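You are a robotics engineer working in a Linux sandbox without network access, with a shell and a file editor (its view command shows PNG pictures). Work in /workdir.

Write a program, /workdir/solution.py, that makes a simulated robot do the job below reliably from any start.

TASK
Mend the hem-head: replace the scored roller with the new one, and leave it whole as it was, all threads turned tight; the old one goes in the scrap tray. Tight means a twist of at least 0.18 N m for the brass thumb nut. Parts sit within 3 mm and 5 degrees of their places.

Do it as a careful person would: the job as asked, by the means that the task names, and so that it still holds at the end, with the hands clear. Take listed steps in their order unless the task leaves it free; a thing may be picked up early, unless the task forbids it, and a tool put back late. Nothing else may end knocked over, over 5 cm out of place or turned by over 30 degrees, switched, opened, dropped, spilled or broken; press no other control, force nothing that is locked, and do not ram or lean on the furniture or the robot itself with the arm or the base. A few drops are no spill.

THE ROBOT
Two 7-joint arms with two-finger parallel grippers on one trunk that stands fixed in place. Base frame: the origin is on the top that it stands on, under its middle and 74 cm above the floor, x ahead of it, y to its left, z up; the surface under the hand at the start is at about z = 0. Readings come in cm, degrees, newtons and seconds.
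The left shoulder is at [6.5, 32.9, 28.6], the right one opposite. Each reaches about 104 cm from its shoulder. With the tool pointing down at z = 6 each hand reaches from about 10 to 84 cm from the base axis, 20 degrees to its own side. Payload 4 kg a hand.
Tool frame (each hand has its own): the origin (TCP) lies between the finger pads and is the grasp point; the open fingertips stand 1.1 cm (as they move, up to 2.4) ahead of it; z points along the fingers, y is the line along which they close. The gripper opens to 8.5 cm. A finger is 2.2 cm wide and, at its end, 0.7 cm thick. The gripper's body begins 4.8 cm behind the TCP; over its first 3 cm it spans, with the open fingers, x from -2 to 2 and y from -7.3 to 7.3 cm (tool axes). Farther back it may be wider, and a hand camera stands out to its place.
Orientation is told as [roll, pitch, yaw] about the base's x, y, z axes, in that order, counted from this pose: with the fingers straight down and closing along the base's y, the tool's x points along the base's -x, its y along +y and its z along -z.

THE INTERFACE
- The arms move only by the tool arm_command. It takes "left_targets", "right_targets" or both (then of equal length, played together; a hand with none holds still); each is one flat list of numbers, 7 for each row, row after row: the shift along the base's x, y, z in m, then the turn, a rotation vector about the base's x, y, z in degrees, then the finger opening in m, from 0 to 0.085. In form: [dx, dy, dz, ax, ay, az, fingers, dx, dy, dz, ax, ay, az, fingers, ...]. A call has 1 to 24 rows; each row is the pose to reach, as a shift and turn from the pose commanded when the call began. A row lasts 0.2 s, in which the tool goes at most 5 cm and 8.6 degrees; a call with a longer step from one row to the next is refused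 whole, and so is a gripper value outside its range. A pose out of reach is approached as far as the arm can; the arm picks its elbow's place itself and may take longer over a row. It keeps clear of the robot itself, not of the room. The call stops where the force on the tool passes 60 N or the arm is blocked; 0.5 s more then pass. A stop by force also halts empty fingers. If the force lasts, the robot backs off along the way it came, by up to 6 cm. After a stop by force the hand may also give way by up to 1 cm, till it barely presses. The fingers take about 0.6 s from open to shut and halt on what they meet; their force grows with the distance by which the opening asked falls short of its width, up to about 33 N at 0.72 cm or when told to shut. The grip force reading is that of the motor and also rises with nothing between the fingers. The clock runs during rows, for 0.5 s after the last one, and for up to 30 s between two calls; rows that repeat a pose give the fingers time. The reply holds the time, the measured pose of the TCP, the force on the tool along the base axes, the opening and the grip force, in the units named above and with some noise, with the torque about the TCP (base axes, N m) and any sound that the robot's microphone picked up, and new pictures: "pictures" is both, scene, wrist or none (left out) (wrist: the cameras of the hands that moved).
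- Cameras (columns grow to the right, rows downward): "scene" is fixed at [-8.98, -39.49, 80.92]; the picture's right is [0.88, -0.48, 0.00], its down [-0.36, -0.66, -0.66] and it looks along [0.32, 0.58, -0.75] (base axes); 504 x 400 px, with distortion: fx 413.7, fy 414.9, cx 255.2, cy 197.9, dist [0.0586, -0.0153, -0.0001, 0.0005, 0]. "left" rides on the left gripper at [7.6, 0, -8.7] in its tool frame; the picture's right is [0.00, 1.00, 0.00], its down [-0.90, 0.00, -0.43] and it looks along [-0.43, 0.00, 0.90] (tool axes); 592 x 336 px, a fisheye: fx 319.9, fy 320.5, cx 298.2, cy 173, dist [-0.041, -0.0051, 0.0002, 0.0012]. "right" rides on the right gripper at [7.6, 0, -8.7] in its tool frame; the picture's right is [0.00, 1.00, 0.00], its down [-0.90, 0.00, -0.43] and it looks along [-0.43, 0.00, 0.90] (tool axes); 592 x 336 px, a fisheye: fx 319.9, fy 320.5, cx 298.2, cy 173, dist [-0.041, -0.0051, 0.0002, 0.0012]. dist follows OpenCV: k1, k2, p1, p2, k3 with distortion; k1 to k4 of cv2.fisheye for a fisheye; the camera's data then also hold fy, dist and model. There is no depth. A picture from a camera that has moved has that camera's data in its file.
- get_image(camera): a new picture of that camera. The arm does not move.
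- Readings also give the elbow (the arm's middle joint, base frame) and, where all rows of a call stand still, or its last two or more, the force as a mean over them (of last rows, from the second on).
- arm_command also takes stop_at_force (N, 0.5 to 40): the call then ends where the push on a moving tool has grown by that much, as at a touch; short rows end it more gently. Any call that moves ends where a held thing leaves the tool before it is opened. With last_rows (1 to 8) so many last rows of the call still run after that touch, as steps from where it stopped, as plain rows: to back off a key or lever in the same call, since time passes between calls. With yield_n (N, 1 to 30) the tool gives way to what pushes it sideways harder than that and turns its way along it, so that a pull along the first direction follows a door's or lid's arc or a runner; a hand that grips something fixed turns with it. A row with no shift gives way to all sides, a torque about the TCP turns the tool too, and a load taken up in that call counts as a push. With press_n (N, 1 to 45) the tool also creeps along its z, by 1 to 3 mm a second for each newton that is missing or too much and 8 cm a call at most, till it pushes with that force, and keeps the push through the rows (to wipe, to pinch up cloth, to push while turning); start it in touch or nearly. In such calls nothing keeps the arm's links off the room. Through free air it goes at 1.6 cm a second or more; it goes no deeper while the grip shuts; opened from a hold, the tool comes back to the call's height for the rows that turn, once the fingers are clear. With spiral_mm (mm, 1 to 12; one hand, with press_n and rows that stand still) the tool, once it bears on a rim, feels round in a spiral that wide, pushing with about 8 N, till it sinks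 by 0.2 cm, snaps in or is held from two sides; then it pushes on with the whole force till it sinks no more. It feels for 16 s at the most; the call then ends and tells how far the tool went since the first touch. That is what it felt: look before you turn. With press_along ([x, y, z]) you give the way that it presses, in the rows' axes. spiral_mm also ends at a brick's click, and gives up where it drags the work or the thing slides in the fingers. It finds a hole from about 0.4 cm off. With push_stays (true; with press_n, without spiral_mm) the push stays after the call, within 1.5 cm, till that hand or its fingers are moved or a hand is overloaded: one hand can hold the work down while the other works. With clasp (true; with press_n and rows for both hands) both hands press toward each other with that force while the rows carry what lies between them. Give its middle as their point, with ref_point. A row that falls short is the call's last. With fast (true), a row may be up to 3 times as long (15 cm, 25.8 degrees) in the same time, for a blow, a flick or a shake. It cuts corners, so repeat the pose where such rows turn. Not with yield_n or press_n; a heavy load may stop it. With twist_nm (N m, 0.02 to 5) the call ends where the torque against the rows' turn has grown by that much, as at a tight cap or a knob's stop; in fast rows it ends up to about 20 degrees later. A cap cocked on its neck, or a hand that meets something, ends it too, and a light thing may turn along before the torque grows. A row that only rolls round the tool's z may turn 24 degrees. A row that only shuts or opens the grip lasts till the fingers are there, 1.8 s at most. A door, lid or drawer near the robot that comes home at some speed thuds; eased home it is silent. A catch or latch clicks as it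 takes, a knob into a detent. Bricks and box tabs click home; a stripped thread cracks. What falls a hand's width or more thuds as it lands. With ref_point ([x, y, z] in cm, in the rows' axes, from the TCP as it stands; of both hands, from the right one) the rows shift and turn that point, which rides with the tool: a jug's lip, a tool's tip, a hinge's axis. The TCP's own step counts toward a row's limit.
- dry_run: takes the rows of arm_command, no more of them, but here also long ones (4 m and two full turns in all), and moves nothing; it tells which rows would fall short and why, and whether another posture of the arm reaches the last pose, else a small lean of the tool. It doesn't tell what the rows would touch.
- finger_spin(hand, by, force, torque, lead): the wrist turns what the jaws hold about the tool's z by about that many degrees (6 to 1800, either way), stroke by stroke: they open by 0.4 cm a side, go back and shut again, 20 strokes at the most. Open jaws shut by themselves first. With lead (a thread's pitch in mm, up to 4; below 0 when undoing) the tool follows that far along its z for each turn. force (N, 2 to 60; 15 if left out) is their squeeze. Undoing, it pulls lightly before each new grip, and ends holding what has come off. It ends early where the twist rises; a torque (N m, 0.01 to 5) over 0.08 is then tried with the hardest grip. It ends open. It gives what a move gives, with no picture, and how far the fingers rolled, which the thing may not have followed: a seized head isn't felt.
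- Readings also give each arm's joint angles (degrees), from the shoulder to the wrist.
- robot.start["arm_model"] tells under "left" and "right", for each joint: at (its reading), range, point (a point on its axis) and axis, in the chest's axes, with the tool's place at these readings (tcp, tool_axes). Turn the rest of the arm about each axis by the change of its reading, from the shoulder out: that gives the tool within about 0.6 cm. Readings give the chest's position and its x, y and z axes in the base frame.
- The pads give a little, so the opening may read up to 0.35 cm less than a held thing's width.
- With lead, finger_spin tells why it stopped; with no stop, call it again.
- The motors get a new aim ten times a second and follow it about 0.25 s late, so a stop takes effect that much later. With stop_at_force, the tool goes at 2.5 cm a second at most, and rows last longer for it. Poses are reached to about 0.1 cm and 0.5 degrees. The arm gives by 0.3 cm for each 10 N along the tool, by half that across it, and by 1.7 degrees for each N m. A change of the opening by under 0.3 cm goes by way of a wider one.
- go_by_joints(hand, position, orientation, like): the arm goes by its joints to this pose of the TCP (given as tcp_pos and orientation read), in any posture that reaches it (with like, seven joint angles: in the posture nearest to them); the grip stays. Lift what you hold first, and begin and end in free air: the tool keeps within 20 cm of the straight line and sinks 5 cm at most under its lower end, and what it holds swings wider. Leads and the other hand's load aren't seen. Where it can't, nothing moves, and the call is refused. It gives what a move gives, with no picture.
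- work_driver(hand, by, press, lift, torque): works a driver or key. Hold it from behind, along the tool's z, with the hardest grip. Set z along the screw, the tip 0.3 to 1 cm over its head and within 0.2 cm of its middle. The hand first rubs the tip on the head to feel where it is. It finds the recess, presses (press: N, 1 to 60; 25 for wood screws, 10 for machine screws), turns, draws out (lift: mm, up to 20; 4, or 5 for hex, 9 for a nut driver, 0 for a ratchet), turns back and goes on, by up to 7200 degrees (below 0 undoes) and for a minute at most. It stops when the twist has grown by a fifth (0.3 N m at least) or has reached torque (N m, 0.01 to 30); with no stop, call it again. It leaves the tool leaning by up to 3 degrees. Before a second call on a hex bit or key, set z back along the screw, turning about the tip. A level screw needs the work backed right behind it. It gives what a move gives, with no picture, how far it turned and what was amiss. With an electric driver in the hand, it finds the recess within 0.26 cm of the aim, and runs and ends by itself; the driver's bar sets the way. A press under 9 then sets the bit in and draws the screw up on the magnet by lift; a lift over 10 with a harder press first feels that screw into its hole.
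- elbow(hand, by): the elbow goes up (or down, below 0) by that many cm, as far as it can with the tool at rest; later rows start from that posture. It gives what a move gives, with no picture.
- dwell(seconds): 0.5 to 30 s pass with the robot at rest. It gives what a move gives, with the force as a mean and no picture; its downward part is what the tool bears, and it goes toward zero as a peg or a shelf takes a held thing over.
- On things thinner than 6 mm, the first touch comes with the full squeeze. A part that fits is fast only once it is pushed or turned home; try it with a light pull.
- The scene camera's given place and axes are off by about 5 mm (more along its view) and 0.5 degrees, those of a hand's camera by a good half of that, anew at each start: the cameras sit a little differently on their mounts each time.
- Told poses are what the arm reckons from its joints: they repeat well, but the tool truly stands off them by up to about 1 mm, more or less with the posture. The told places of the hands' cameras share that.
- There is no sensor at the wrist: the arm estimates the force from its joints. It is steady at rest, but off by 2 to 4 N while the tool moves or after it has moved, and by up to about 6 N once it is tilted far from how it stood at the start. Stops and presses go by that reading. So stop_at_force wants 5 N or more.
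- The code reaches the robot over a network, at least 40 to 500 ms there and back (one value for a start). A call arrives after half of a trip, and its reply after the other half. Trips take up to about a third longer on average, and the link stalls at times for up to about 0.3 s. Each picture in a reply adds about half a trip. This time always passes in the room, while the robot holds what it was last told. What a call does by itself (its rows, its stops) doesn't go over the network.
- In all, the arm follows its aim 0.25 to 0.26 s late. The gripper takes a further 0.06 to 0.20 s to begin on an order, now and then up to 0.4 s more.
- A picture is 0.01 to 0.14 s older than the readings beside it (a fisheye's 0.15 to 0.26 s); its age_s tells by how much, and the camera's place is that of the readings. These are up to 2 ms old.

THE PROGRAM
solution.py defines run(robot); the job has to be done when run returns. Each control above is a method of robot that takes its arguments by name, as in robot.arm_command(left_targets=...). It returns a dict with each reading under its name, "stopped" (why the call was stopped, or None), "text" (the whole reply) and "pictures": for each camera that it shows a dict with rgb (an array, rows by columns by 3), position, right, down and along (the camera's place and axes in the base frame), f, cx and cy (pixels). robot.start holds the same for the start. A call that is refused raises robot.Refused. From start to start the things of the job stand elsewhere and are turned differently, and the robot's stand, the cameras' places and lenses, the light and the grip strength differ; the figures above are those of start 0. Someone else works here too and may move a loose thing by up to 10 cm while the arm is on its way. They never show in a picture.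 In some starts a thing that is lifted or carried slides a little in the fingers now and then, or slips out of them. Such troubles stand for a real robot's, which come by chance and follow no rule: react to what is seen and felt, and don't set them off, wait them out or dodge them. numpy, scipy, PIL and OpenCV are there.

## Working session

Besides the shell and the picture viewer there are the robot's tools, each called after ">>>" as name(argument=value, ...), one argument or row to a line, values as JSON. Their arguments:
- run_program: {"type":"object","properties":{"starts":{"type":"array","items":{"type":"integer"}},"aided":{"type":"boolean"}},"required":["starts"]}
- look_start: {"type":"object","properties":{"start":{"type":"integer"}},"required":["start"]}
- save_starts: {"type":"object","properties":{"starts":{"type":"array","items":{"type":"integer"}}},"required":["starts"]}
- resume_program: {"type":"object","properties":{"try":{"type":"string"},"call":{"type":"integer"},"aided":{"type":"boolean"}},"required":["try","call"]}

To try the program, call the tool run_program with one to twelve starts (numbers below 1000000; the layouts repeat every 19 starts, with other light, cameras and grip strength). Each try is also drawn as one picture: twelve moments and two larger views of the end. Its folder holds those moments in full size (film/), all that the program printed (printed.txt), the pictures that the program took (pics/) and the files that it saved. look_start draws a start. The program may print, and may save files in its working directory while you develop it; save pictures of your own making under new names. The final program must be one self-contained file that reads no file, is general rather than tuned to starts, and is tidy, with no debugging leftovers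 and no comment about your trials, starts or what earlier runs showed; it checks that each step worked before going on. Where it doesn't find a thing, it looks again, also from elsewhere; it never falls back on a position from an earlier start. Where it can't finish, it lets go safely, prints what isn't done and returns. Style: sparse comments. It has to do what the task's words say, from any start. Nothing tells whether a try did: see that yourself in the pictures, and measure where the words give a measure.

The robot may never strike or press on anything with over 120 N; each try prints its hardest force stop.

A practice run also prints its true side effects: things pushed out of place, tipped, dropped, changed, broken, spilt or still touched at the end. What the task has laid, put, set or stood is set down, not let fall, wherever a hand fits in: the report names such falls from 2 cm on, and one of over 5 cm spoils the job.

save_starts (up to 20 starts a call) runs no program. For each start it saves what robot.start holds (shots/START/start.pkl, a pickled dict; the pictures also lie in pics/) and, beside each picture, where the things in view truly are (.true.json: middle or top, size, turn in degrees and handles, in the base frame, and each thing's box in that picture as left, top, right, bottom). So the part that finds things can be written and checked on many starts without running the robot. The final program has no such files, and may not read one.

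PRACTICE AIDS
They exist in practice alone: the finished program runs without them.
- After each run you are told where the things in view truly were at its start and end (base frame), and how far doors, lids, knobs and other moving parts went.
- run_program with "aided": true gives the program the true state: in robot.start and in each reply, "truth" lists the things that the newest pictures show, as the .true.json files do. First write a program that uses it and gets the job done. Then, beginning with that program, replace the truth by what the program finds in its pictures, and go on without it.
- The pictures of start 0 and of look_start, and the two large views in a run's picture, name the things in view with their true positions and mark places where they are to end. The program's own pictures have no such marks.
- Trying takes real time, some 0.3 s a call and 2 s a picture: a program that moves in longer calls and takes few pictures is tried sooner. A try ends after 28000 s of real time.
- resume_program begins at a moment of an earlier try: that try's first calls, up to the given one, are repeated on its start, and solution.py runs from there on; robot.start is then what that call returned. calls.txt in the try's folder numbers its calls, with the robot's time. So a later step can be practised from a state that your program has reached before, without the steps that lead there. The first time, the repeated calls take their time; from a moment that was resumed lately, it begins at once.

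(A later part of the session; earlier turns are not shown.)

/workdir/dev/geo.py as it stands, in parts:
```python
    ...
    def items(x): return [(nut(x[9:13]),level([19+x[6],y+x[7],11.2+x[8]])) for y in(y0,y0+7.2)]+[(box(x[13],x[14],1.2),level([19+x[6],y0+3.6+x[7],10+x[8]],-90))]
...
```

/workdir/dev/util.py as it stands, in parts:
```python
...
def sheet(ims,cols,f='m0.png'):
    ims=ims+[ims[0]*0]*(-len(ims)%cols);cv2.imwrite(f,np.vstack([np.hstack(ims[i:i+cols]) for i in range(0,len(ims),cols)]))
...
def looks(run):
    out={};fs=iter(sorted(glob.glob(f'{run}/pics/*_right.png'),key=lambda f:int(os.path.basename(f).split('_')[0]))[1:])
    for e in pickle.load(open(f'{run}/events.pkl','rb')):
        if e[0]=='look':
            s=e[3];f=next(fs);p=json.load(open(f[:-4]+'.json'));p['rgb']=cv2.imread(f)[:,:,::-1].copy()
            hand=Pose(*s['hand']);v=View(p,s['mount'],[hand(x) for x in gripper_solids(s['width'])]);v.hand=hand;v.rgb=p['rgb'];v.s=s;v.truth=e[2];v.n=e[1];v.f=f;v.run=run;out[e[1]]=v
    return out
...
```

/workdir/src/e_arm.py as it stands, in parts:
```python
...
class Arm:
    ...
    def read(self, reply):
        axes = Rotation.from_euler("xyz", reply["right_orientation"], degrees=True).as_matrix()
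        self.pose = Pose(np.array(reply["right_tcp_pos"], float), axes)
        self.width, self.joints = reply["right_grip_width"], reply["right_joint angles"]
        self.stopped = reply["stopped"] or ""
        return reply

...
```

>>> run_program(
  starts=[8,9,10,11,12,13,14,15,16,17,18],
  aided=true,
)

```text
start 8: the program ran to its end; ended at 891 s after 442 calls; force stops 0; side effects: none; picture: runs/014_start8/film.png
truly, at the start (base frame, cm): new roller middle [26.5, 2.3, 1.0], turned 51.0 degrees; bevelled pre-hem roller middle [19.0, 16.0, 9.0], turned -90.0 degrees; blue bearing bridge middle [19.0, 19.6, 10.6], turned -90.0 degrees; brass thumb nut middle [19.0, 16.0, 12.1], turned -90.0 degrees; brass thumb nut middle [19.0, 23.2, 12.1], turned -90.0 degrees; scored roller middle [19.0, 16.0, 5.9], turned -90.0 degrees; scrap tray top [11.0, -16.0, 0.4], turned -90.0 degrees; leaflet middle [45.8, 17.8, 13.3], turned -100.0 degrees; scrap tray middle [11.0, -16.0, 1.4], turned -90.0 degrees
truly, at the end (base frame, cm): new roller middle [18.9, 16.0, 5.9], turned 36.0 degrees; bevelled pre-hem roller middle [19.0, 16.0, 9.0], turned -89.0 degrees; blue bearing bridge middle [19.0, 19.6, 10.6], turned -90.0 degrees; brass thumb nut middle [19.0, 16.0, 12.1], turned -61.0 degrees; brass thumb nut middle [19.0, 23.2, 12.1], turned -59.0 degrees; scored roller middle [10.9, -16.5, 1.4], turned -102.0 degrees; scrap tray top [11.0, -16.0, 0.4], turned -90.0 degrees; leaflet middle [45.8, 17.8, 13.3], turned -100.0 degrees; scrap tray middle [11.0, -16.0, 1.4], turned -90.0 degrees
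calls 442 t 891.4 cpu 10

start 9: the program ran to its end; ended at 1038 s after 450 calls; force stops 0; side effects: none; picture: runs/014_start9/film.png
truly, at the start (base frame, cm): new roller middle [19.1, 1.3, 1.0], turned 78.0 degrees; bevelled pre-hem roller middle [19.0, 16.0, 9.0], turned -90.0 degrees; blue bearing bridge middle [19.0, 19.6, 10.6], turned -90.0 degrees; brass thumb nut middle [19.0, 16.0, 12.1], turned -90.0 degrees; brass thumb nut middle [19.0, 23.2, 12.1], turned -90.0 degrees; scored roller middle [19.0, 16.0, 5.9], turned -90.0 degrees; scrap tray top [11.0, -16.0, 0.4], turned -90.0 degrees; leaflet middle [42.3, 25.7, 13.3], turned -96.0 degrees; scrap tray middle [11.0, -16.0, 1.4], turned -90.0 degrees
truly, at the end (base frame, cm): new roller middle [19.0, 16.0, 5.9], turned 79.0 degrees; bevelled pre-hem roller middle [19.0, 16.0, 9.0], turned -90.0 degrees; blue bearing bridge middle [19.0, 19.7, 10.6], turned -90.0 degrees; brass thumb nut middle [19.0, 16.0, 12.1], turned -58.0 degrees; brass thumb nut middle [19.0, 23.2, 12.1], turned -91.0 degrees; scored roller middle [10.9, -16.3, 1.4], turned -103.0 degrees; scrap tray top [11.0, -16.0, 0.4], turned -90.0 degrees; leaflet middle [42.3, 25.7, 13.3], turned -96.0 degrees; scrap tray middle [11.0, -16.0, 1.4], turned -90.0 degrees
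calls 450 t 1037.4 cpu 9

start 10: the program ran to its end; ended at 963 s after 438 calls; force stops 0; side effects: none; picture: runs/014_start10/film.png
truly, at the start (base frame, cm): new roller middle [31.2, 19.8, 1.0], turned -107.0 degrees; bevelled pre-hem roller middle [19.0, 16.0, 9.0], turned -90.0 degrees; blue bearing bridge middle [19.0, 19.6, 10.6], turned -90.0 degrees; brass thumb nut middle [19.0, 16.0, 12.1], turned -90.0 degrees; brass thumb nut middle [19.0, 23.2, 12.1], turned -90.0 degrees; scored roller middle [19.0, 16.0, 5.9], turned -90.0 degrees; scrap tray top [11.0, -16.0, 0.4], turned -90.0 degrees; leaflet middle [48.0, 22.8, 13.3], turned -91.0 degrees; scrap tray middle [11.0, -16.0, 1.4], turned -90.0 degrees
truly, at the end (base frame, cm): new roller middle [19.0, 16.0, 5.9], turned -107.0 degrees; bevelled pre-hem roller middle [19.0, 16.0, 9.0], turned -89.0 degrees; blue bearing bridge middle [19.0, 19.6, 10.6], turned -90.0 degrees; brass thumb nut middle [19.0, 16.0, 12.1], turned -62.0 degrees; brass thumb nut middle [19.0, 23.2, 12.1], turned -61.0 degrees; scored roller middle [10.8, -16.4, 1.4], turned -163.0 degrees; scrap tray top [11.0, -16.0, 0.4], turned -90.0 degrees; leaflet middle [48.0, 22.8, 13.3], turned -91.0 degrees; scrap tray middle [11.0, -16.0, 1.4], turned -90.0 degrees
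calls 438 t 963.1 cpu 9

start 11: the program ran to its end; ended at 902 s after 439 calls; force stops 0; side effects: none; picture: runs/014_start11/film.png
truly, at the start (base frame, cm): new roller middle [28.5, 15.9, 1.0], turned -180.0 degrees; bevelled pre-hem roller middle [19.0, 6.0, 9.0], turned -90.0 degrees; blue bearing bridge middle [19.0, 9.6, 10.6], turned -90.0 degrees; brass thumb nut middle [19.0, 6.0, 12.1], turned -90.0 degrees; brass thumb nut middle [19.0, 13.2, 12.1], turned -90.0 degrees; scored roller middle [19.0, 6.0, 5.9], turned -90.0 degrees; scrap tray top [21.3, -15.7, 0.4], turned -7.0 degrees; leaflet middle [46.5, 11.5, 13.3], turned -96.0 degrees; scrap tray middle [21.3, -15.7, 1.4], turned -7.0 degrees
truly, at the end (base frame, cm): new roller middle [19.0, 6.0, 5.9], turned -179.0 degrees; bevelled pre-hem roller middle [19.0, 6.0, 9.0], turned -90.0 degrees; blue bearing bridge middle [19.0, 9.6, 10.6], turned -90.0 degrees; brass thumb nut middle [19.0, 6.0, 12.1], turned -61.0 degrees; brass thumb nut middle [19.0, 13.2, 12.1], turned -58.0 degrees; scored roller middle [21.3, -15.7, 1.4], turned -89.0 degrees; scrap tray top [21.3, -15.7, 0.4], turned -7.0 degrees; leaflet middle [46.5, 11.5, 13.3], turned -96.0 degrees; scrap tray middle [21.3, -15.7, 1.4], turned -7.0 degrees
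calls 439 t 902.0 cpu 9

start 12: the program ran to its end; ended at 1049 s after 483 calls; force stops 0; side effects: none; picture: runs/014_start12/film.png
truly, at the start (base frame, cm): new roller middle [15.4, 6.2, 1.0], turned -122.0 degrees; bevelled pre-hem roller middle [19.0, 16.0, 9.0], turned -90.0 degrees; blue bearing bridge middle [19.0, 19.6, 10.6], turned -90.0 degrees; brass thumb nut middle [19.0, 16.0, 12.1], turned -90.0 degrees; brass thumb nut middle [19.0, 23.2, 12.1], turned -90.0 degrees; scored roller middle [19.0, 16.0, 5.9], turned -90.0 degrees; scrap tray top [20.2, -11.7, 0.4], turned -116.0 degrees; leaflet middle [51.6, 16.2, 13.3], turned -89.0 degrees
truly, at the end (base frame, cm): new roller middle [19.0, 16.0, 5.9], turned 46.0 degrees; bevelled pre-hem roller middle [19.0, 16.0, 9.0], turned -89.0 degrees; blue bearing bridge middle [19.0, 19.6, 10.6], turned -90.0 degrees; brass thumb nut middle [19.0, 16.0, 12.1], turned -62.0 degrees; brass thumb nut middle [19.0, 23.2, 12.1], turned -77.0 degrees; scored roller middle [20.3, -11.7, 1.4], turned -120.0 degrees; scrap tray top [20.2, -11.7, 0.4], turned -116.0 degrees; scrap tray middle [20.2, -11.7, 1.4], turned -116.0 degrees; leaflet middle [51.6, 16.2, 13.3], turned -89.0 degrees
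Trying again: the part left the fingers.
Trying again: the part left the fingers.
calls 483 t 1048.5 cpu 10

start 13: the program ran to its end; ended at 925 s after 437 calls; force stops 0; side effects: none; picture: runs/014_start13/film.png
truly, at the start (base frame, cm): new roller middle [29.9, 17.4, 1.0], turned 58.0 degrees; bevelled pre-hem roller middle [19.0, 21.0, 9.0], turned -90.0 degrees; blue bearing bridge middle [19.0, 24.6, 10.6], turned -90.0 degrees; brass thumb nut middle [19.0, 21.0, 12.1], turned -90.0 degrees; brass thumb nut middle [19.0, 28.2, 12.1], turned -90.0 degrees; scored roller middle [19.0, 21.0, 5.9], turned -90.0 degrees; scrap tray top [23.2, 1.3, 0.4], turned 143.0 degrees; leaflet middle [48.7, 31.1, 13.3], turned -79.0 degrees; scrap tray middle [23.2, 1.3, 1.4], turned 143.0 degrees
truly, at the end (base frame, cm): new roller middle [19.0, 21.0, 5.9], turned 58.0 degrees; bevelled pre-hem roller middle [19.0, 21.0, 9.0], turned -89.0 degrees; blue bearing bridge middle [19.1, 24.7, 10.6], turned -90.0 degrees; brass thumb nut middle [19.0, 21.0, 12.1], turned -58.0 degrees; brass thumb nut middle [19.0, 28.2, 12.1], turned -43.0 degrees; scored roller middle [23.2, 1.4, 1.4], turned -105.0 degrees; scrap tray top [23.2, 1.3, 0.4], turned 143.0 degrees; scrap tray middle [23.2, 1.3, 1.4], turned 143.0 degrees
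calls 437 t 925.0 cpu 9

start 14: the program ran to its end; ended at 832 s after 432 calls; force stops 0; side effects: none; picture: runs/014_start14/film.png
truly, at the start (base frame, cm): new roller middle [6.4, 18.7, 1.0], turned -22.0 degrees; bevelled pre-hem roller middle [19.0, 16.0, 9.0], turned -90.0 degrees; blue bearing bridge middle [19.0, 19.6, 10.6], turned -90.0 degrees; brass thumb nut middle [19.0, 16.0, 12.1], turned -90.0 degrees; brass thumb nut middle [19.0, 23.2, 12.1], turned -90.0 degrees; scored roller middle [19.0, 16.0, 5.9], turned -90.0 degrees; scrap tray top [21.2, -11.6, 0.4], turned 153.0 degrees; leaflet middle [43.4, 22.4, 13.3], turned -90.0 degrees; scrap tray middle [21.2, -11.6, 1.4], turned 153.0 degrees
truly, at the end (base frame, cm): new roller middle [19.0, 16.0, 5.9], turned -22.0 degrees; bevelled pre-hem roller middle [19.0, 16.0, 9.0], turned -90.0 degrees; blue bearing bridge middle [19.0, 19.6, 10.6], turned -90.0 degrees; brass thumb nut middle [19.0, 16.0, 12.1], turned -63.0 degrees; brass thumb nut middle [19.0, 23.2, 12.1], turned -55.0 degrees; scored roller middle [21.4, -11.5, 1.4], turned -104.0 degrees; scrap tray top [21.2, -11.6, 0.4], turned 153.0 degrees; scrap tray middle [21.2, -11.6, 1.4], turned 153.0 degrees; leaflet middle [43.4, 22.4, 13.3], turned -90.0 degrees
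calls 432 t 832.0 cpu 9

start 15: the program ran to its end; ended at 607 s after 356 calls; force stops 0; side effects: head nut is still touched; picture: runs/014_start15/film.png
truly, at the start (base frame, cm): new roller middle [32.8, 5.3, 1.0], turned -79.0 degrees; bevelled pre-hem roller middle [19.0, 16.0, 9.0], turned -90.0 degrees; blue bearing bridge middle [19.0, 19.6, 10.6], turned -90.0 degrees; brass thumb nut middle [19.0, 16.0, 12.1], turned -90.0 degrees; brass thumb nut middle [19.0, 23.2, 12.1], turned -90.0 degrees; scored roller middle [19.0, 16.0, 5.9], turned -90.0 degrees; scrap tray top [11.0, -16.0, 0.4], turned -90.0 degrees; leaflet middle [49.3, 13.1, 13.3], turned -89.0 degrees
truly, at the end (base frame, cm): new roller middle [19.0, 16.0, 5.9], turned -83.0 degrees; bevelled pre-hem roller middle [19.0, 16.0, 9.0], turned -88.0 degrees; blue bearing bridge middle [19.1, 19.6, 10.6], turned -90.0 degrees; brass thumb nut middle [19.0, 16.0, 12.7], turned 29.0 degrees; brass thumb nut middle [19.0, 2.0, 0.9], turned -34.0 degrees; scored roller middle [10.9, -16.5, 1.4], turned -102.0 degrees; scrap tray top [11.0, -16.0, 0.4], turned -90.0 degrees; leaflet middle [49.3, 13.1, 13.3], turned -89.0 degrees; scrap tray middle [11.0, -16.0, 1.4], turned -90.0 degrees
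Trying again: stopped in row 1 (right hand): the held thing left the tool; the commanded pose is now the measured one.
Trying again: the part left the fingers.
Trying again: the shaft nut did not go down to its seat.
Not done: the shaft nut did not go down to its seat.
calls 356 t 606.8 cpu 9

start 16: the program ran to its end; ended at 940 s after 452 calls; force stops 0; side effects: none; picture: runs/014_start16/film.png
truly, at the start (base frame, cm): new roller middle [20.3, -4.1, 1.0], turned -143.0 degrees; bevelled pre-hem roller middle [19.0, 16.0, 9.0], turned -90.0 degrees; blue bearing bridge middle [19.0, 19.6, 10.6], turned -90.0 degrees; brass thumb nut middle [19.0, 16.0, 12.1], turned -90.0 degrees; brass thumb nut middle [19.0, 23.2, 12.1], turned -90.0 degrees; scored roller middle [19.0, 16.0, 5.9], turned -90.0 degrees; scrap tray top [11.0, -16.0, 0.4], turned -90.0 degrees; leaflet middle [41.7, 11.5, 13.3], turned -100.0 degrees
truly, at the end (base frame, cm): new roller middle [18.9, 16.0, 5.9], turned -143.0 degrees; bevelled pre-hem roller middle [19.0, 16.0, 9.0], turned -90.0 degrees; blue bearing bridge middle [19.0, 19.6, 10.6], turned -90.0 degrees; brass thumb nut middle [19.0, 16.0, 12.1], turned -59.0 degrees; brass thumb nut middle [19.0, 23.2, 12.1], turned -120.0 degrees; scored roller middle [11.0, -16.3, 1.4], turned -103.0 degrees; scrap tray top [11.0, -16.0, 0.4], turned -90.0 degrees; leaflet middle [41.7, 11.5, 13.3], turned -100.0 degrees; scrap tray middle [11.0, -16.0, 1.4], turned -90.0 degrees
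calls 452 t 940.1 cpu 9

start 17: the program ran to its end; ended at 978 s after 436 calls; force stops 0; side effects: none; picture: runs/014_start17/film.png
truly, at the start (base frame, cm): new roller middle [17.3, 2.4, 1.0], turned 139.0 degrees; bevelled pre-hem roller middle [19.0, 16.0, 9.0], turned -90.0 degrees; blue bearing bridge middle [19.0, 19.6, 10.6], turned -90.0 degrees; brass thumb nut middle [19.0, 16.0, 12.1], turned -90.0 degrees; brass thumb nut middle [19.0, 23.2, 12.1], turned -90.0 degrees; scored roller middle [19.0, 16.0, 5.9], turned -90.0 degrees; scrap tray top [11.0, -16.0, 0.4], turned -90.0 degrees; leaflet middle [46.5, 3.3, 13.3], turned -89.0 degrees
truly, at the end (base frame, cm): new roller middle [19.0, 16.0, 5.9], turned 139.0 degrees; bevelled pre-hem roller middle [19.0, 16.0, 9.0], turned -89.0 degrees; blue bearing bridge middle [19.0, 19.7, 10.6], turned -90.0 degrees; brass thumb nut middle [19.0, 16.0, 12.1], turned -72.0 degrees; brass thumb nut middle [19.0, 23.2, 12.1], turned -73.0 degrees; scored roller middle [10.9, -16.2, 1.4], turned -103.0 degrees; scrap tray top [11.0, -16.0, 0.4], turned -90.0 degrees; leaflet middle [46.5, 3.3, 13.3], turned -89.0 degrees; scrap tray middle [11.0, -16.0, 1.4], turned -90.0 degrees
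calls 436 t 978.2 cpu 9

start 18: the program ran to its end; ended at 887 s after 467 calls; force stops 0; side effects: none; picture: runs/014_start18/film.png
truly, at the start (base frame, cm): new roller middle [14.6, 1.5, 1.0], turned -163.0 degrees; bevelled pre-hem roller middle [19.0, 16.0, 9.0], turned -90.0 degrees; blue bearing bridge middle [19.0, 19.6, 10.6], turned -90.0 degrees; brass thumb nut middle [19.0, 16.0, 12.1], turned -90.0 degrees; brass thumb nut middle [19.0, 23.2, 12.1], turned -90.0 degrees; scored roller middle [19.0, 16.0, 5.9], turned -90.0 degrees; scrap tray top [11.0, -16.0, 0.4], turned -90.0 degrees; leaflet middle [42.4, 10.3, 13.3], turned -104.0 degrees; scrap tray middle [11.0, -16.0, 1.4], turned -90.0 degrees
truly, at the end (base frame, cm): new roller middle [19.0, 16.0, 5.9], turned 168.0 degrees; bevelled pre-hem roller middle [19.0, 16.0, 9.0], turned -89.0 degrees; blue bearing bridge middle [19.0, 19.6, 10.6], turned -90.0 degrees; brass thumb nut middle [19.0, 16.0, 12.1], turned -72.0 degrees; brass thumb nut middle [19.0, 23.2, 12.1], turned -13.0 degrees; scored roller middle [10.8, -16.4, 1.4], turned -164.0 degrees; scrap tray top [11.0, -16.0, 0.4], turned -90.0 degrees; leaflet middle [42.4, 10.3, 13.3], turned -104.0 degrees; scrap tray middle [11.0, -16.0, 1.4], turned -90.0 degrees
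Trying again: the spacer is not where it should be.
calls 467 t 887.4 cpu 10
```

```bash
cd /workdir; MAX=14 python3 dev/rep.py 'runs/014*' | sed 's/; the commanded.*//; s/stopped in row//' | cut -c1-150 | head -70; for s in 9 12 16 18; do grep -e tight -e 'fingers rolled' runs/014_start$s/log.txt | cut -c1-130 | sed 's/the twist.*/OK/' | tr '\n' ' ' | sed 's/  */ /g; s/fingers rolled//g; s/strokes//g' | cut -c1-700; echo; done
```

```text
## runs/014_start8
  fasten shaft nut | ! 360 fingers rolled: 40.0 | strokes: 1
  fasten post nut | ! 433 fingers rolled: 40.0 | strokes: 1
  fasten post nut | ! 435 fingers rolled: 40.0 | strokes: 1
## runs/014_start9
  fasten post nut | ! 437 fingers rolled: 40.0 | strokes: 1
  fasten post nut | ! 443 fingers rolled: 40.0 | strokes: 2
## runs/014_start10
  fasten shaft nut | ! 358 fingers rolled: 40.0 | strokes: 2
  fasten post nut | ! 431 fingers rolled: 40.0 | strokes: 2
## runs/014_start11
   | ! 1 left hand out of reach, approached as far as the arm can: row 9 (row 9: joint 6, 7 at its end (1 is at the shoulder); short by 1.0 cm and 0.0
  survey | find 28 new roller 0.61 [28.71 15.85  0.  ] [0. 0. 0.] err [ 0.21 -0.05  0.  ] true [28.5, 15.9, 1.0] tilt 0 yaw -180.0
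  fasten shaft nut | ! 357 fingers rolled: 40.0 | strokes: 2
  fasten shaft nut | ! 359 fingers rolled: 40.0 | strokes: 1
  fasten post nut | ! 432 fingers rolled: 40.0 | strokes: 1
## runs/014_start12
  refit new roller | ! 227  8 (right hand): the held thing left the tool
  recover | == recover call 227 t 470.9
  search new rolle | == search new roller call 229 t 473.3
  search new rolle | find 238 new roller 0.14 [3.37 1.83 0.  ] [0. 0. 0.] err [-7.23 13.93  0.  ] true [10.6, -12.1, 1.0] tilt 0 yaw -130.0
  refit new roller | ! 255 heard: thud |  12 (right hand): the held thing left the tool
  recover | == recover call 255 t 527.5
  search new rolle | == search new roller call 257 t 530.0
  search new rolle | find 267 new roller 0.71 [15.5   4.17  0.  ] [0. 0. 0.] err [ 0.1  -0.13  0.  ] true [15.4, 4.3, 1.0] tilt 180 yaw 47.0
  refit new roller | find 270 new roller 0.64 [15.51  4.28  0.  ] [0. 0. 0.] err [ 0.11 -0.02  0.  ] true [15.4, 4.3, 1.0] tilt 180 yaw 47.0
  refit new roller | confirm 274 0.62 [15.42  4.2   0.  ] [0. 0. 0.] err [ 0.02 -0.1   0.  ] true [15.4, 4.3, 1.0] tilt 180 yaw 47.0
  refit new roller | regard 278 0.8 [ 0.07  0.05 -2.83] [-0.1  0.2 -0. ] err [-0.02 -0.06  0.07] true [19.1, 16.0, 14.9] tilt 180 yaw 47.0
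  refit new roller | confirm 285 0.71 [19.   15.94  4.9 ] [   0.     0.  -140.2] err [-0.   -0.06  0.  ] true [19.0, 16.0, 5.9] tilt 180 yaw 46.0
  fasten shaft nut | ! 406 fingers rolled: 40.0 | strokes: 2
## runs/014_start13
  fasten post nut | ! 430 fingers rolled: 40.0 | strokes: 2
## runs/014_start14
## runs/014_start15
  lay_aside bevell | ! 176  1 (right hand): the held thing left the tool
  recover | == recover call 176 t 351.1
  search bevelled  | == search bevelled roller call 178 t 353.3
  refit shaft nut | ! 323  8 (right hand): the held thing left the tool
  recover | == recover call 323 t 559.7
  search shaft nut | == search shaft nut call 325 t 561.6
  search shaft nut | find 335 shaft nut 0.57 [23.25  7.53  0.  ] [0. 0. 0.] err [0.05 0.13 0.  ] true [23.2, 7.4, 0.9] tilt 180 yaw 75.0
  refit shaft nut | find 338 shaft nut 0.59 [23.32  7.67  0.  ] [0. 0. 0.] err [0.12 0.27 0.  ] true [23.2, 7.4, 0.9] tilt 180 yaw 75.0
  refit shaft nut | confirm 342 0.38 [23.25  7.7   0.  ] [0. 0. 0.] err [0.05 0.3  0.  ] true [23.2, 7.4, 0.9] tilt 180 yaw 75.0
  refit shaft nut | regard 346 0.74 [ 0.22  0.05 -3.27] [-0.   0.5 -0. ] err [ 0.08  0.04 -0.49] true [18.8, 15.7, 14.8] tilt 179 yaw 29.0
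  refit shaft nut | lower gap -0.55
  recover | == recover call 349 t 598.8
  refit shaft nut | regard 353 0.77 [ 0.22  0.08 -3.3 ] [-0.   0.1  0. ] err [ 0.02 -0.03 -0.52] true [19.0, 16.0, 15.3] tilt 179 yaw 29.0
  refit shaft nut | lower gap -0.60
## runs/014_start16
  fasten shaft nut | ! 374 fingers rolled: 40.0 | strokes: 2
## runs/014_start17
  survey | find 28 new roller 0.61 [17.42  2.65  0.  ] [0. 0. 0.] err [0.12 0.25 0.  ] true [17.3, 2.4, 1.0] tilt 0 yaw 139.0
## runs/014_start18
  lay_aside spacer | regard 202 0.87 [ 0.22  0.01 -2.67] [0.  0.3 0. ] err [-0.09 -0.1  -0.1 ] true [26.1, -50.4, 6.6] tilt 0 yaw -90.0
  recover | == recover call 252 t 446.8
  search spacer | == search spacer call 254 t 448.8
  refit spacer | regard 277 0.86 [-0.17  0.05 -2.6 ] [0.  4.5 0. ] err [-0.02 -0.04  0.07] true [19.0, 15.9, 14.4] tilt 4 yaw -30.0
 ! 366 : 21.0 | : 2 | stopped: OK ! 368 : 22.0 | : 2 | stopped: OK tight 370 True [19. 15.99 11.24] [ 0. 0. 89.9] err [ 0. -0.01 0.04] true [19.0, 16.0, 12.1] tilt 0 yaw -58.0 ! 437 : 40.0 | : 1 ! 441 : 22.0 | : 2 | stopped: OK ! 443 : 40.0 | : 2 ! 445 : 1.0 | : 2 | stopped: OK tight 447 True [19. 23.2 11.23] [ 0. 0. 89.9] err [-0. -0. 0.03] true [19.0, 23.2, 12.1] tilt 0 yaw -91.0 

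 ! 404 : 0.0 | : 2 | stopped: OK ! 406 : 40.0 | : 2 ! 408 : 0.0 | : 2 | stopped: OK tight 410 True [19.05 15.99 11.23] [ 0. 0. 90.] err [ 0.05 -0.01 0.03] true [19.0, 16.0, 12.1] tilt 0 yaw -62.0 ! 477 : 1.0 | : 2 | stopped: OK ! 479 : 8.0 | : 2 | stopped: OK tight 481 True [19.04 23.2 11.21] [ 0. 0. 90.] err [ 0.04 -0. 0.01] true [19.0, 23.2, 12.1] tilt 0 yaw -77.0 

 ! 372 : 27.0 | : 2 | stopped: OK ! 374 : 40.0 | : 2 ! 376 : 22.0 | : 2 | stopped: OK tight 378 True [18.91 16.05 11.26] [ 0. -0. 90.] err [-0.09 0.05 0.06] true [19.0, 16.0, 12.1] tilt 0 yaw -60.0 ! 445 : 21.0 | : 2 | stopped: OK ! 447 : 27.0 | : 2 | stopped: OK tight 449 True [18.9 23.24 11.26] [ 0. -0. 90.] err [-0.1 0.04 0.06] true [19.0, 23.2, 12.1] tilt 0 yaw -120.0 

 ! 390 : 2.0 | : 2 | stopped: OK ! 392 : 1.0 | : 2 | stopped: OK tight 394 True [19.04 16.01 11.25] [ 0. 0. 89.9] err [0.04 0.01 0.05] true [19.0, 16.0, 12.1] tilt 0 yaw -72.0 ! 461 : 1.0 | : 2 | stopped: OK ! 463 : 1.0 | : 2 | stopped: OK tight 465 True [19. 23.2 11.21] [ 0. 0. 89.9] err [0. 0. 0.01] true [19.0, 23.2, 12.1] tilt 0 yaw -13.0 
```

```bash
cd /workdir && for s in 0 2 4 5 6 7; do grep -o 'w 2.[89][0-9]* [0-9.]*' runs/013_start$s/log.txt | sed -n 9p; done | tr '\n' ';';  for s in 8 9 10 11 12 13 14 15 16 17 18; do grep -o 'w 2.[89][0-9]* [0-9.]*' runs/014_start$s/log.txt | sed -n 9p; done | tr '\n' ';'; echo; grep -B3 'left the tool' runs/014_start1[25]/log.txt | cut -d- -f2- | cut -c1-130 | grep -v left; cat > dev/t2.py <<'E'
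exec(open('dev/util.py').read())
A=looks('runs/014_start15');B=looks('runs/014_start12')
V=[v for n,v in A.items() if 325<n<347]+[v for n,v in B.items() if 229<n<239]
sheet([cv2.resize(v.rgb[::-1,::-1,::-1],None,fx=.8,fy=.8) for v in V],3)
E
python3 dev/t2.py
```

```text
w 2.88 33.3;w 2.89 36.0;w 2.87 29.2;w 2.88 42.2;w 2.89 32.1;w 2.88 29.9;w 2.89 35.7;w 2.87 36.0;w 2.88 37.9;w 2.89 30.1;w 2.88 42.5;w 2.88 28.3;w 2.89 43.5;w 2.88 34.8;w 2.89 34.4;w 2.87 31.0;w 2.88 31.8;
  confirm 225 0.68 [15.34  6.18  0.  ] [0. 0. 0.] err [-0.06 -0.02  0.  ] true [15.4, 6.2, 1.0] tilt 0 yaw -122.0
      . 226 arm_c  467.9 [15.49, 6.31, 3.12] [-0.5, 0.2, -154.8] F [-1.9, -0.5, 8.2] -0.05 w 5.57 42.8 j [74, 38, -4, 115, 5, 27, 
      . 227 arm_c  470.9 [19.19, 16.18, 17.06] [0.1, -0.2, -140.0] F [-1.6, 0.0, 0.4] -0.12 w 0.0 32.0 j [70, 35, -8, 85, 5, 61, -
-
  confirm 253 0.66 [ 10.53 -12.09   0.  ] [0. 0. 0.] err [-0.07  0.01  0.  ] true [10.6, -12.1, 1.0] tilt 0 yaw -130.0
      . 254 arm_c  523.6 [10.61, -12.07, 2.88] [6.9, 0.9, 160.1] F [-0.6, -1.3, 1.4] -0.19 w 5.63 43.4 j [86, 31, 12, 143, -22, 15
      . 255 arm_c  527.5 [19.07, 16.11, 16.79] [0.1, 0.4, -139.9] F [-0.9, 0.5, 1.5] 0.01 w 0.0 33.7 j [78, 34, 4, 86, -2, 60, -33
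-
      . 173 arm_c  348.7 [31.14, 20.69, 8.53] [0.0, 0.2, -140.0] F [0.4, -0.2, -1.0] -0.11 w 4.9 0.0 j [61, 50, -8, 71, 8, 59, -30
      . 174 dwell {'seconds': 0.5} 349.8 [31.04, 20.55, 8.28] [0.0, 0.1, -140.0] F [-0.3, 0.6, -0.9] -0.11 w 0.0 25.7 j [61, 50, -
      . 176 arm_c  351.1 [31.04, 20.55, 8.27] [0.0, 0.1, -140.0] F [-0.6, 0.7, -1.0] -0.11 w 0.0 25.4 j [61, 51, -8, 71, 8, 59, -3
-
  confirm 321 0.8 [25.97 -0.52  0.  ] [0. 0. 0.] err [ 0.07 -0.02  0.  ] true [25.9, -0.5, 0.9] tilt 0 yaw -50.0
      . 322 arm_c  557.5 [26.01, -0.54, 2.67] [-0.1, 0.0, -154.8] F [-0.2, 0.1, 2.2] 0.1 w 2.88 34.2 j [54, 37, -5, 119, 8, 24, -4
      . 323 arm_c  559.7 [20.03, 13.45, 16.64] [0.1, 0.0, -142.2] F [-1.5, -0.3, -0.8] -0.15 w 0.0 28.0 j [66, 32, -11, 90, 7, 58,
```

View /workdir/m0.png

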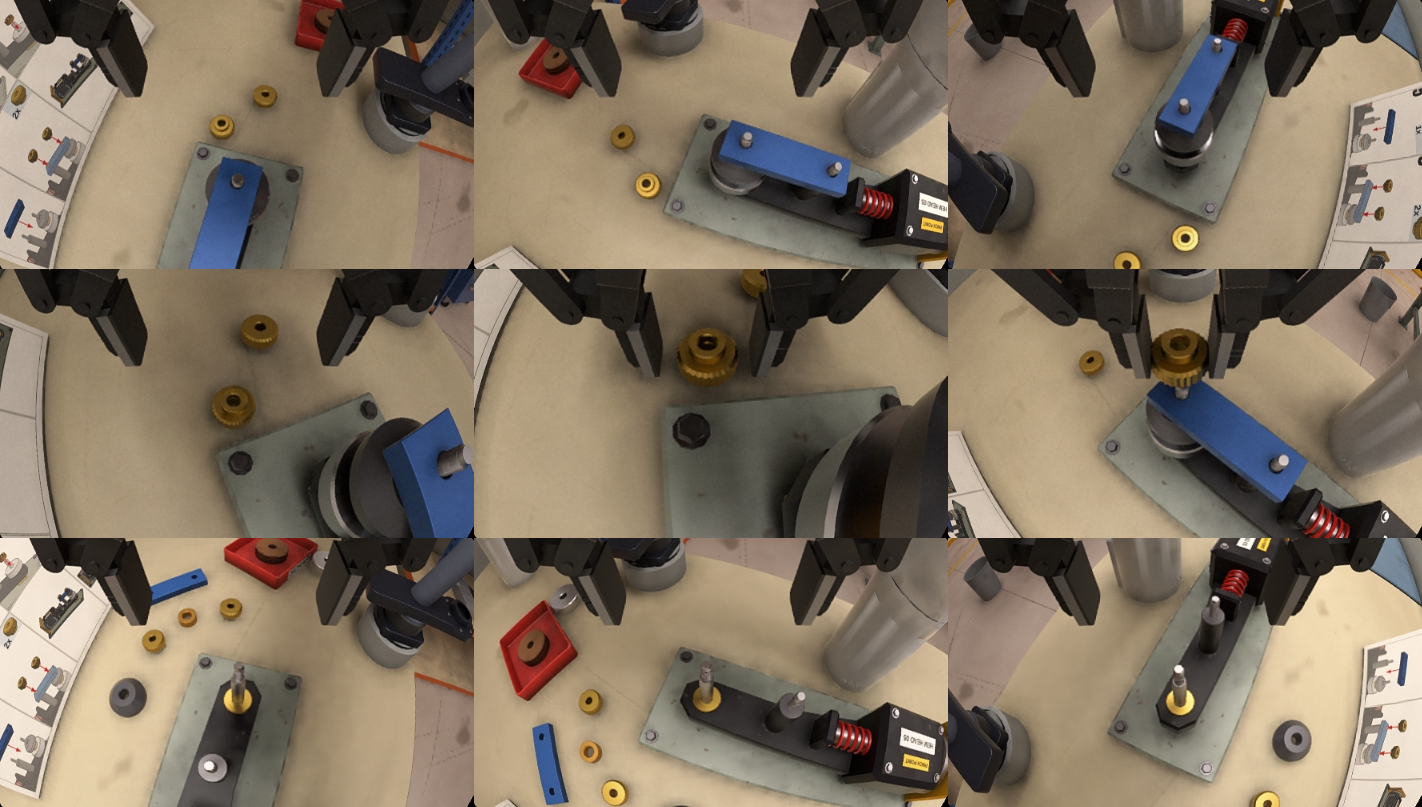

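```bash
cd /workdir && ls src dev runs | head -80 && cat src/a_head.py src/b_parts.py
```

```text
dev:
base0.py
base1.py
build.sh
col.py
ed.py
geo.py
mont.py
rep.py
t1.py
t2.py
t3.py
t4.py
util.py

runs:
002_start0
003_start0
004_start0
005_start0
006_start0
007_start0
008_start0
009_start0
009_start12
009_start13
009_start16
009_start4
009_start5
010_start4
011_start0
012_start0
012_start1
012_start2
012_start3
012_start4
012_start5
013_start0
013_start2
013_start4
013_start5
013_start6
013_start7
014_start10
014_start11
014_start12
014_start13
014_start14
014_start15
014_start16
014_start17
014_start18
014_start8
014_start9

src:
a_head.py
b_parts.py
c_vision.py
d_bench.py
e_arm.py
f_job.py
z_dev.py
"""Replace the scored roller of the hem-head. Lengths in cm, angles in degrees, base frame."""
from dataclasses import dataclass
from itertools import product

import cv2
import numpy as np
from scipy import ndimage
from scipy.optimize import least_squares
from scipy.spatial.transform import Rotation

UP = np.array([0.0, 0.0, 1.0])

SHOULDER = np.array([6.0, -33.0, 28.6])
WRIST_RISE = 31.0           # from the TCP up to the wrist joint
FOLDED = 25.2               # the wrist comes no nearer to the shoulder
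EASY_YAW = -140.0           # the wrist turns freely by 90 degrees either way from here
STROKE = 120.0
STROKES = 28
YAWS = range(-215, -60, 15)
WIDE = 8.5
PLAY = 1.5                  # how much wider than a part the fingers open
HOVER = 6.0
HIGH = 33.0                 # above everything on the table
OUTLOOKS = ((28, 10, -10), (32, -4, -90), (36, -12, -180), (25, 14, -180), (34, -26, -230), (27, 27, -150))
LEFT_REST = np.array([24.0, 68.0, 38.0])
SLACK = np.array([0.4, 0.4, 0.6, 2, 2, 2])      # how far the hand may stand off the state that it holds
TRIES = 3

STUD_GAP = 7.2
STUD_TOP = 12.4
PLATE_TOP = 1.2
PITCH = 0.125
THREAD = 0.72               # how far a nut travels on its thread
SNUG = 0.25                 # N m
TWISTS = (0.36, 0.3, 0.25)  # N m, the first that the grip can give

# Red-green and green-blue log ratios relative to the table's, and their spreads.
TABLE = (-0.02, 0.0, 0.11, 0.065)
BRASS = (0.16, 0.56, 0.24, 0.36)
BRONZE = (0.25, 0.52, 0.24, 0.33)
BLUE = (-0.41, -0.61, 0.3, 0.33)
STEEL = (-0.03, -0.2, 0.15, 0.13)
RUST = (0.24, 0.13, 0.14, 0.16)
RED = (0.95, -0.08, 0.55, 0.3)
GREEN = (-0.105, -0.105, 0.035, 0.045)
OPPONENT = np.array([[1 / 3, 1, 0], [1 / 3, -1, 1], [1 / 3, 0, -1]], np.float32)


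class Setback(Exception):
    """A step went wrong and may be tried again."""


# ---------------------------------------------------------------- geometry

def turn(*vector):
    return Rotation.from_rotvec(vector, degrees=True).as_matrix()


def wrap(angle, period=360):
    return (angle + period / 2) % period - period / 2


def length(v):
    return np.linalg.norm(v, axis=-1)


def first(pair):
    return pair[0]


def at_height(place, z):
    return np.array([place[0], place[1], z], float)


@dataclass
class Pose:
    place: np.ndarray
    axes: np.ndarray

    def __call__(self, points):
        return np.asarray(points) @ self.axes.T + self.place

    def __mul__(self, other):
        return Pose(self(other.place), self.axes @ other.axes)

    def inverse(self):
        return Pose(-self.place @ self.axes, self.axes.T)

    def nudged(self, step):
        return self * Pose(np.asarray(step[:3], float), turn(*step[3:]))

    @property
    def yaw(self):
        return np.degrees(np.arctan2(self.axes[1, 0], self.axes[0, 0]))

    @property
    def tilt(self):
        return np.degrees(np.arccos(np.clip(self.axes[2, 2], -1, 1)))


def level(place, yaw=0.0):
    return Pose(np.array(place, float), turn(0, 0, yaw))


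def hand_pose(state):
    """A state is x, y, z, lean about x and y, yaw. The hand's z is up, its y the closing line, its camera at -x."""
    return Pose(np.array(state[:3], float), turn(state[3], state[4], 0) @ turn(0, 0, state[5]))


def hand_state(pose):
    swing = Rotation.align_vectors([pose.axes[:, 2]], [UP])[0]
    yaw = Pose(pose.place, swing.as_matrix().T @ pose.axes).yaw
    return np.r_[pose.place, swing.as_rotvec(degrees=True)[:2], EASY_YAW + wrap(yaw - EASY_YAW)]


def upright(place, yaw):
    """The state at this place, leaning away from the shoulder only where the arm cannot fold further."""
    out = at_height(place - SHOULDER, 0)
    axis = np.cross(UP, out / length(out))
    for lean in range(40):
        state = np.r_[place, lean * axis[:2], yaw]
        if length(hand_pose(state)(WRIST_RISE * UP) - SHOULDER) >= FOLDED:
            break
    return state


def raised(state, by):
    return state + [0, 0, by, 0, 0, 0]


def fingertip(opening):
    """How far the fingertips stand ahead of the TCP."""
    return np.interp(opening, [0.5, 3.0, 4.3, 5.6, 7.0, 8.5], [2.43, 2.36, 2.22, 1.98, 1.63, 1.1])


def gripper_solids(opening):
    """Corner points of the fingers and their links, in the hand's frame."""
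    y, z = opening / 2, -fingertip(opening)
    finger = [(y, z), (y + 0.8, z), (y + 1.7, z + 1), (y + 2.2, z + 4), (y, z + 4)]
    links = [(y, z + 4), (y + 3.2, z + 4.2), (y + 3.4, z + 6), (6.5, 8), (0, 8), (0, 4.8)]
    return [np.array([(x, side * a, b) for a, b in outline for x in (-half, 0, half)])
            for outline, half in ((finger, 1.15), (links, 2.0)) for side in (-1, 1)]


def hand_points(opening):
    camera = [(x, y, 6.5) for x in (-9.8, -7.6, -5.4) for y in (-2.2, 0, 2.2)]
    wrist = [(x, y, 15) for x in (-8.5, -3) for y in (-4.5, 0, 4.5)] + [(4.5, y, 9) for y in (-3, 0, 3)]
    return np.concatenate([*gripper_solids(opening), camera, wrist])


# ---------------------------------------------------------------- parts
# An edge model has a row per sample: point, tangent and the normals of the two faces that meet there.

def ring(radius, z, face_a, face_b, count=48, x=0.0):
    """A circular edge; the faces' normals are given as (outward, upward)."""
    angle = np.linspace(0, 2 * np.pi, count, endpoint=False)
    out = np.column_stack([np.cos(angle), np.sin(angle), np.zeros(count)])
    faces = [a * out + b * UP for a, b in (face_a, face_b)]
    return np.stack([radius * out + [x, 0, z], np.cross(UP, out), *faces], axis=1)


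def bore(radius, low, high, x=0.0):
    return [ring(radius, low, (0, -1), (0, -1), 24, x), ring(radius, high, (0, 1), (0, 1), 24, x)]


def turned(*profile):
    """The edges of a round body whose outer wall runs upward through these (radius, height) corners."""
    faces = [(0, -1), *(np.diff(profile, axis=0)[:, ::-1] * [1, -1]), (0, 1)]
    return [ring(*corner, below, above) for corner, below, above in zip(profile, faces, faces[1:])]


def drum(radius, low, high, chamfer):
    return turned((radius - chamfer, low), (radius, low + chamfer), (radius, high - chamfer), (radius - chamfer, high))


def box(*size):
    half, unit = np.array(size) / 2, np.eye(3)
    return [np.array([[(s * unit[i] + a * unit[j] + b * unit[k] + UP) * half, unit[i], a * unit[j], b * unit[k]]
                      for s in np.linspace(-0.85, 0.85, count)])
            for i, j, k, count in ((0, 1, 2, 24), (1, 2, 0, 12), (2, 0, 1, 3)) for a in (-1, 1) for b in (-1, 1)]


@dataclass(eq=False)
class Part:
    """A part's frame has its origin in the middle of its foot."""
    name: str
    size: tuple
    colour: tuple
    edges: np.ndarray
    grip: float = 0.0       # height of the fingertips over the foot when it is held
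    seat: float = 0.0       # height of the foot in the assembled head
    station: float = 0.0    # distance from the shaft toward the second stud
    home: Pose = None       # where it belongs, as the camera sees it
    pose: Pose = None       # where it was last seen

    def __post_init__(self):
        self.edges = np.concatenate(self.edges)
        self.length, self.width, self.height = self.size
        self.round = self.length == self.width
        self.threaded = self.colour == BRASS

    @property
    def on_head(self):
        if not self.pose or not self.home:
            return False
        return length((self.pose.place - self.home.place)[:2]) < 0.5 and self.seat - 0.5 < self.pose.place[2] < STUD_TOP


def make_parts():
    roller = drum(2.81, 0, 2, 0.145) + bore(0.65, 0.14, 1.86)
    spacer = drum(1.3, 0, 1.2, 0.05) + bore(0.645, 0.09, 1.11)
    bevel = turned((2.46, 0), (2.52, 0.06), (2.52, 0.88), (1.62, 1.8)) + bore(0.66, 0.16, 1.64)
    bridge = box(10.4, 3.0, 1.2) + bore(0.47, 0, 1.2, STUD_GAP / 2) + bore(0.47, 0, 1.2, -STUD_GAP / 2)
    nut = drum(1.5, 0.78, 1.8, 0.075) + bore(0.45, 0.02, 1.78)
    return (Part("scrap tray", (13, 11, 2.8), RED, box(13, 11, 2.8)),
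            Part("scored roller", (5.6, 5.6, 2.0), RUST, roller, 0.9, 4.9),
            Part("new roller", (5.6, 5.6, 2.0), STEEL, roller, 0.9, 4.9),
            Part("spacer", (2.6, 2.6, 1.2), BRONZE, spacer, 0.22, 6.9),
            Part("bevelled roller", (5.0, 5.0, 1.8), STEEL, bevel, 0.15, 8.1),
            Part("bridge", (10.4, 3.0, 1.2), BLUE, bridge, 0.22, 10.0, STUD_GAP / 2),
            Part("shaft nut", (3.0, 3.0, 1.8), BRASS, nut, 0.35, 11.2),
            Part("post nut", (3.0, 3.0, 1.8), BRASS, nut, 0.35, 11.2, STUD_GAP))
```

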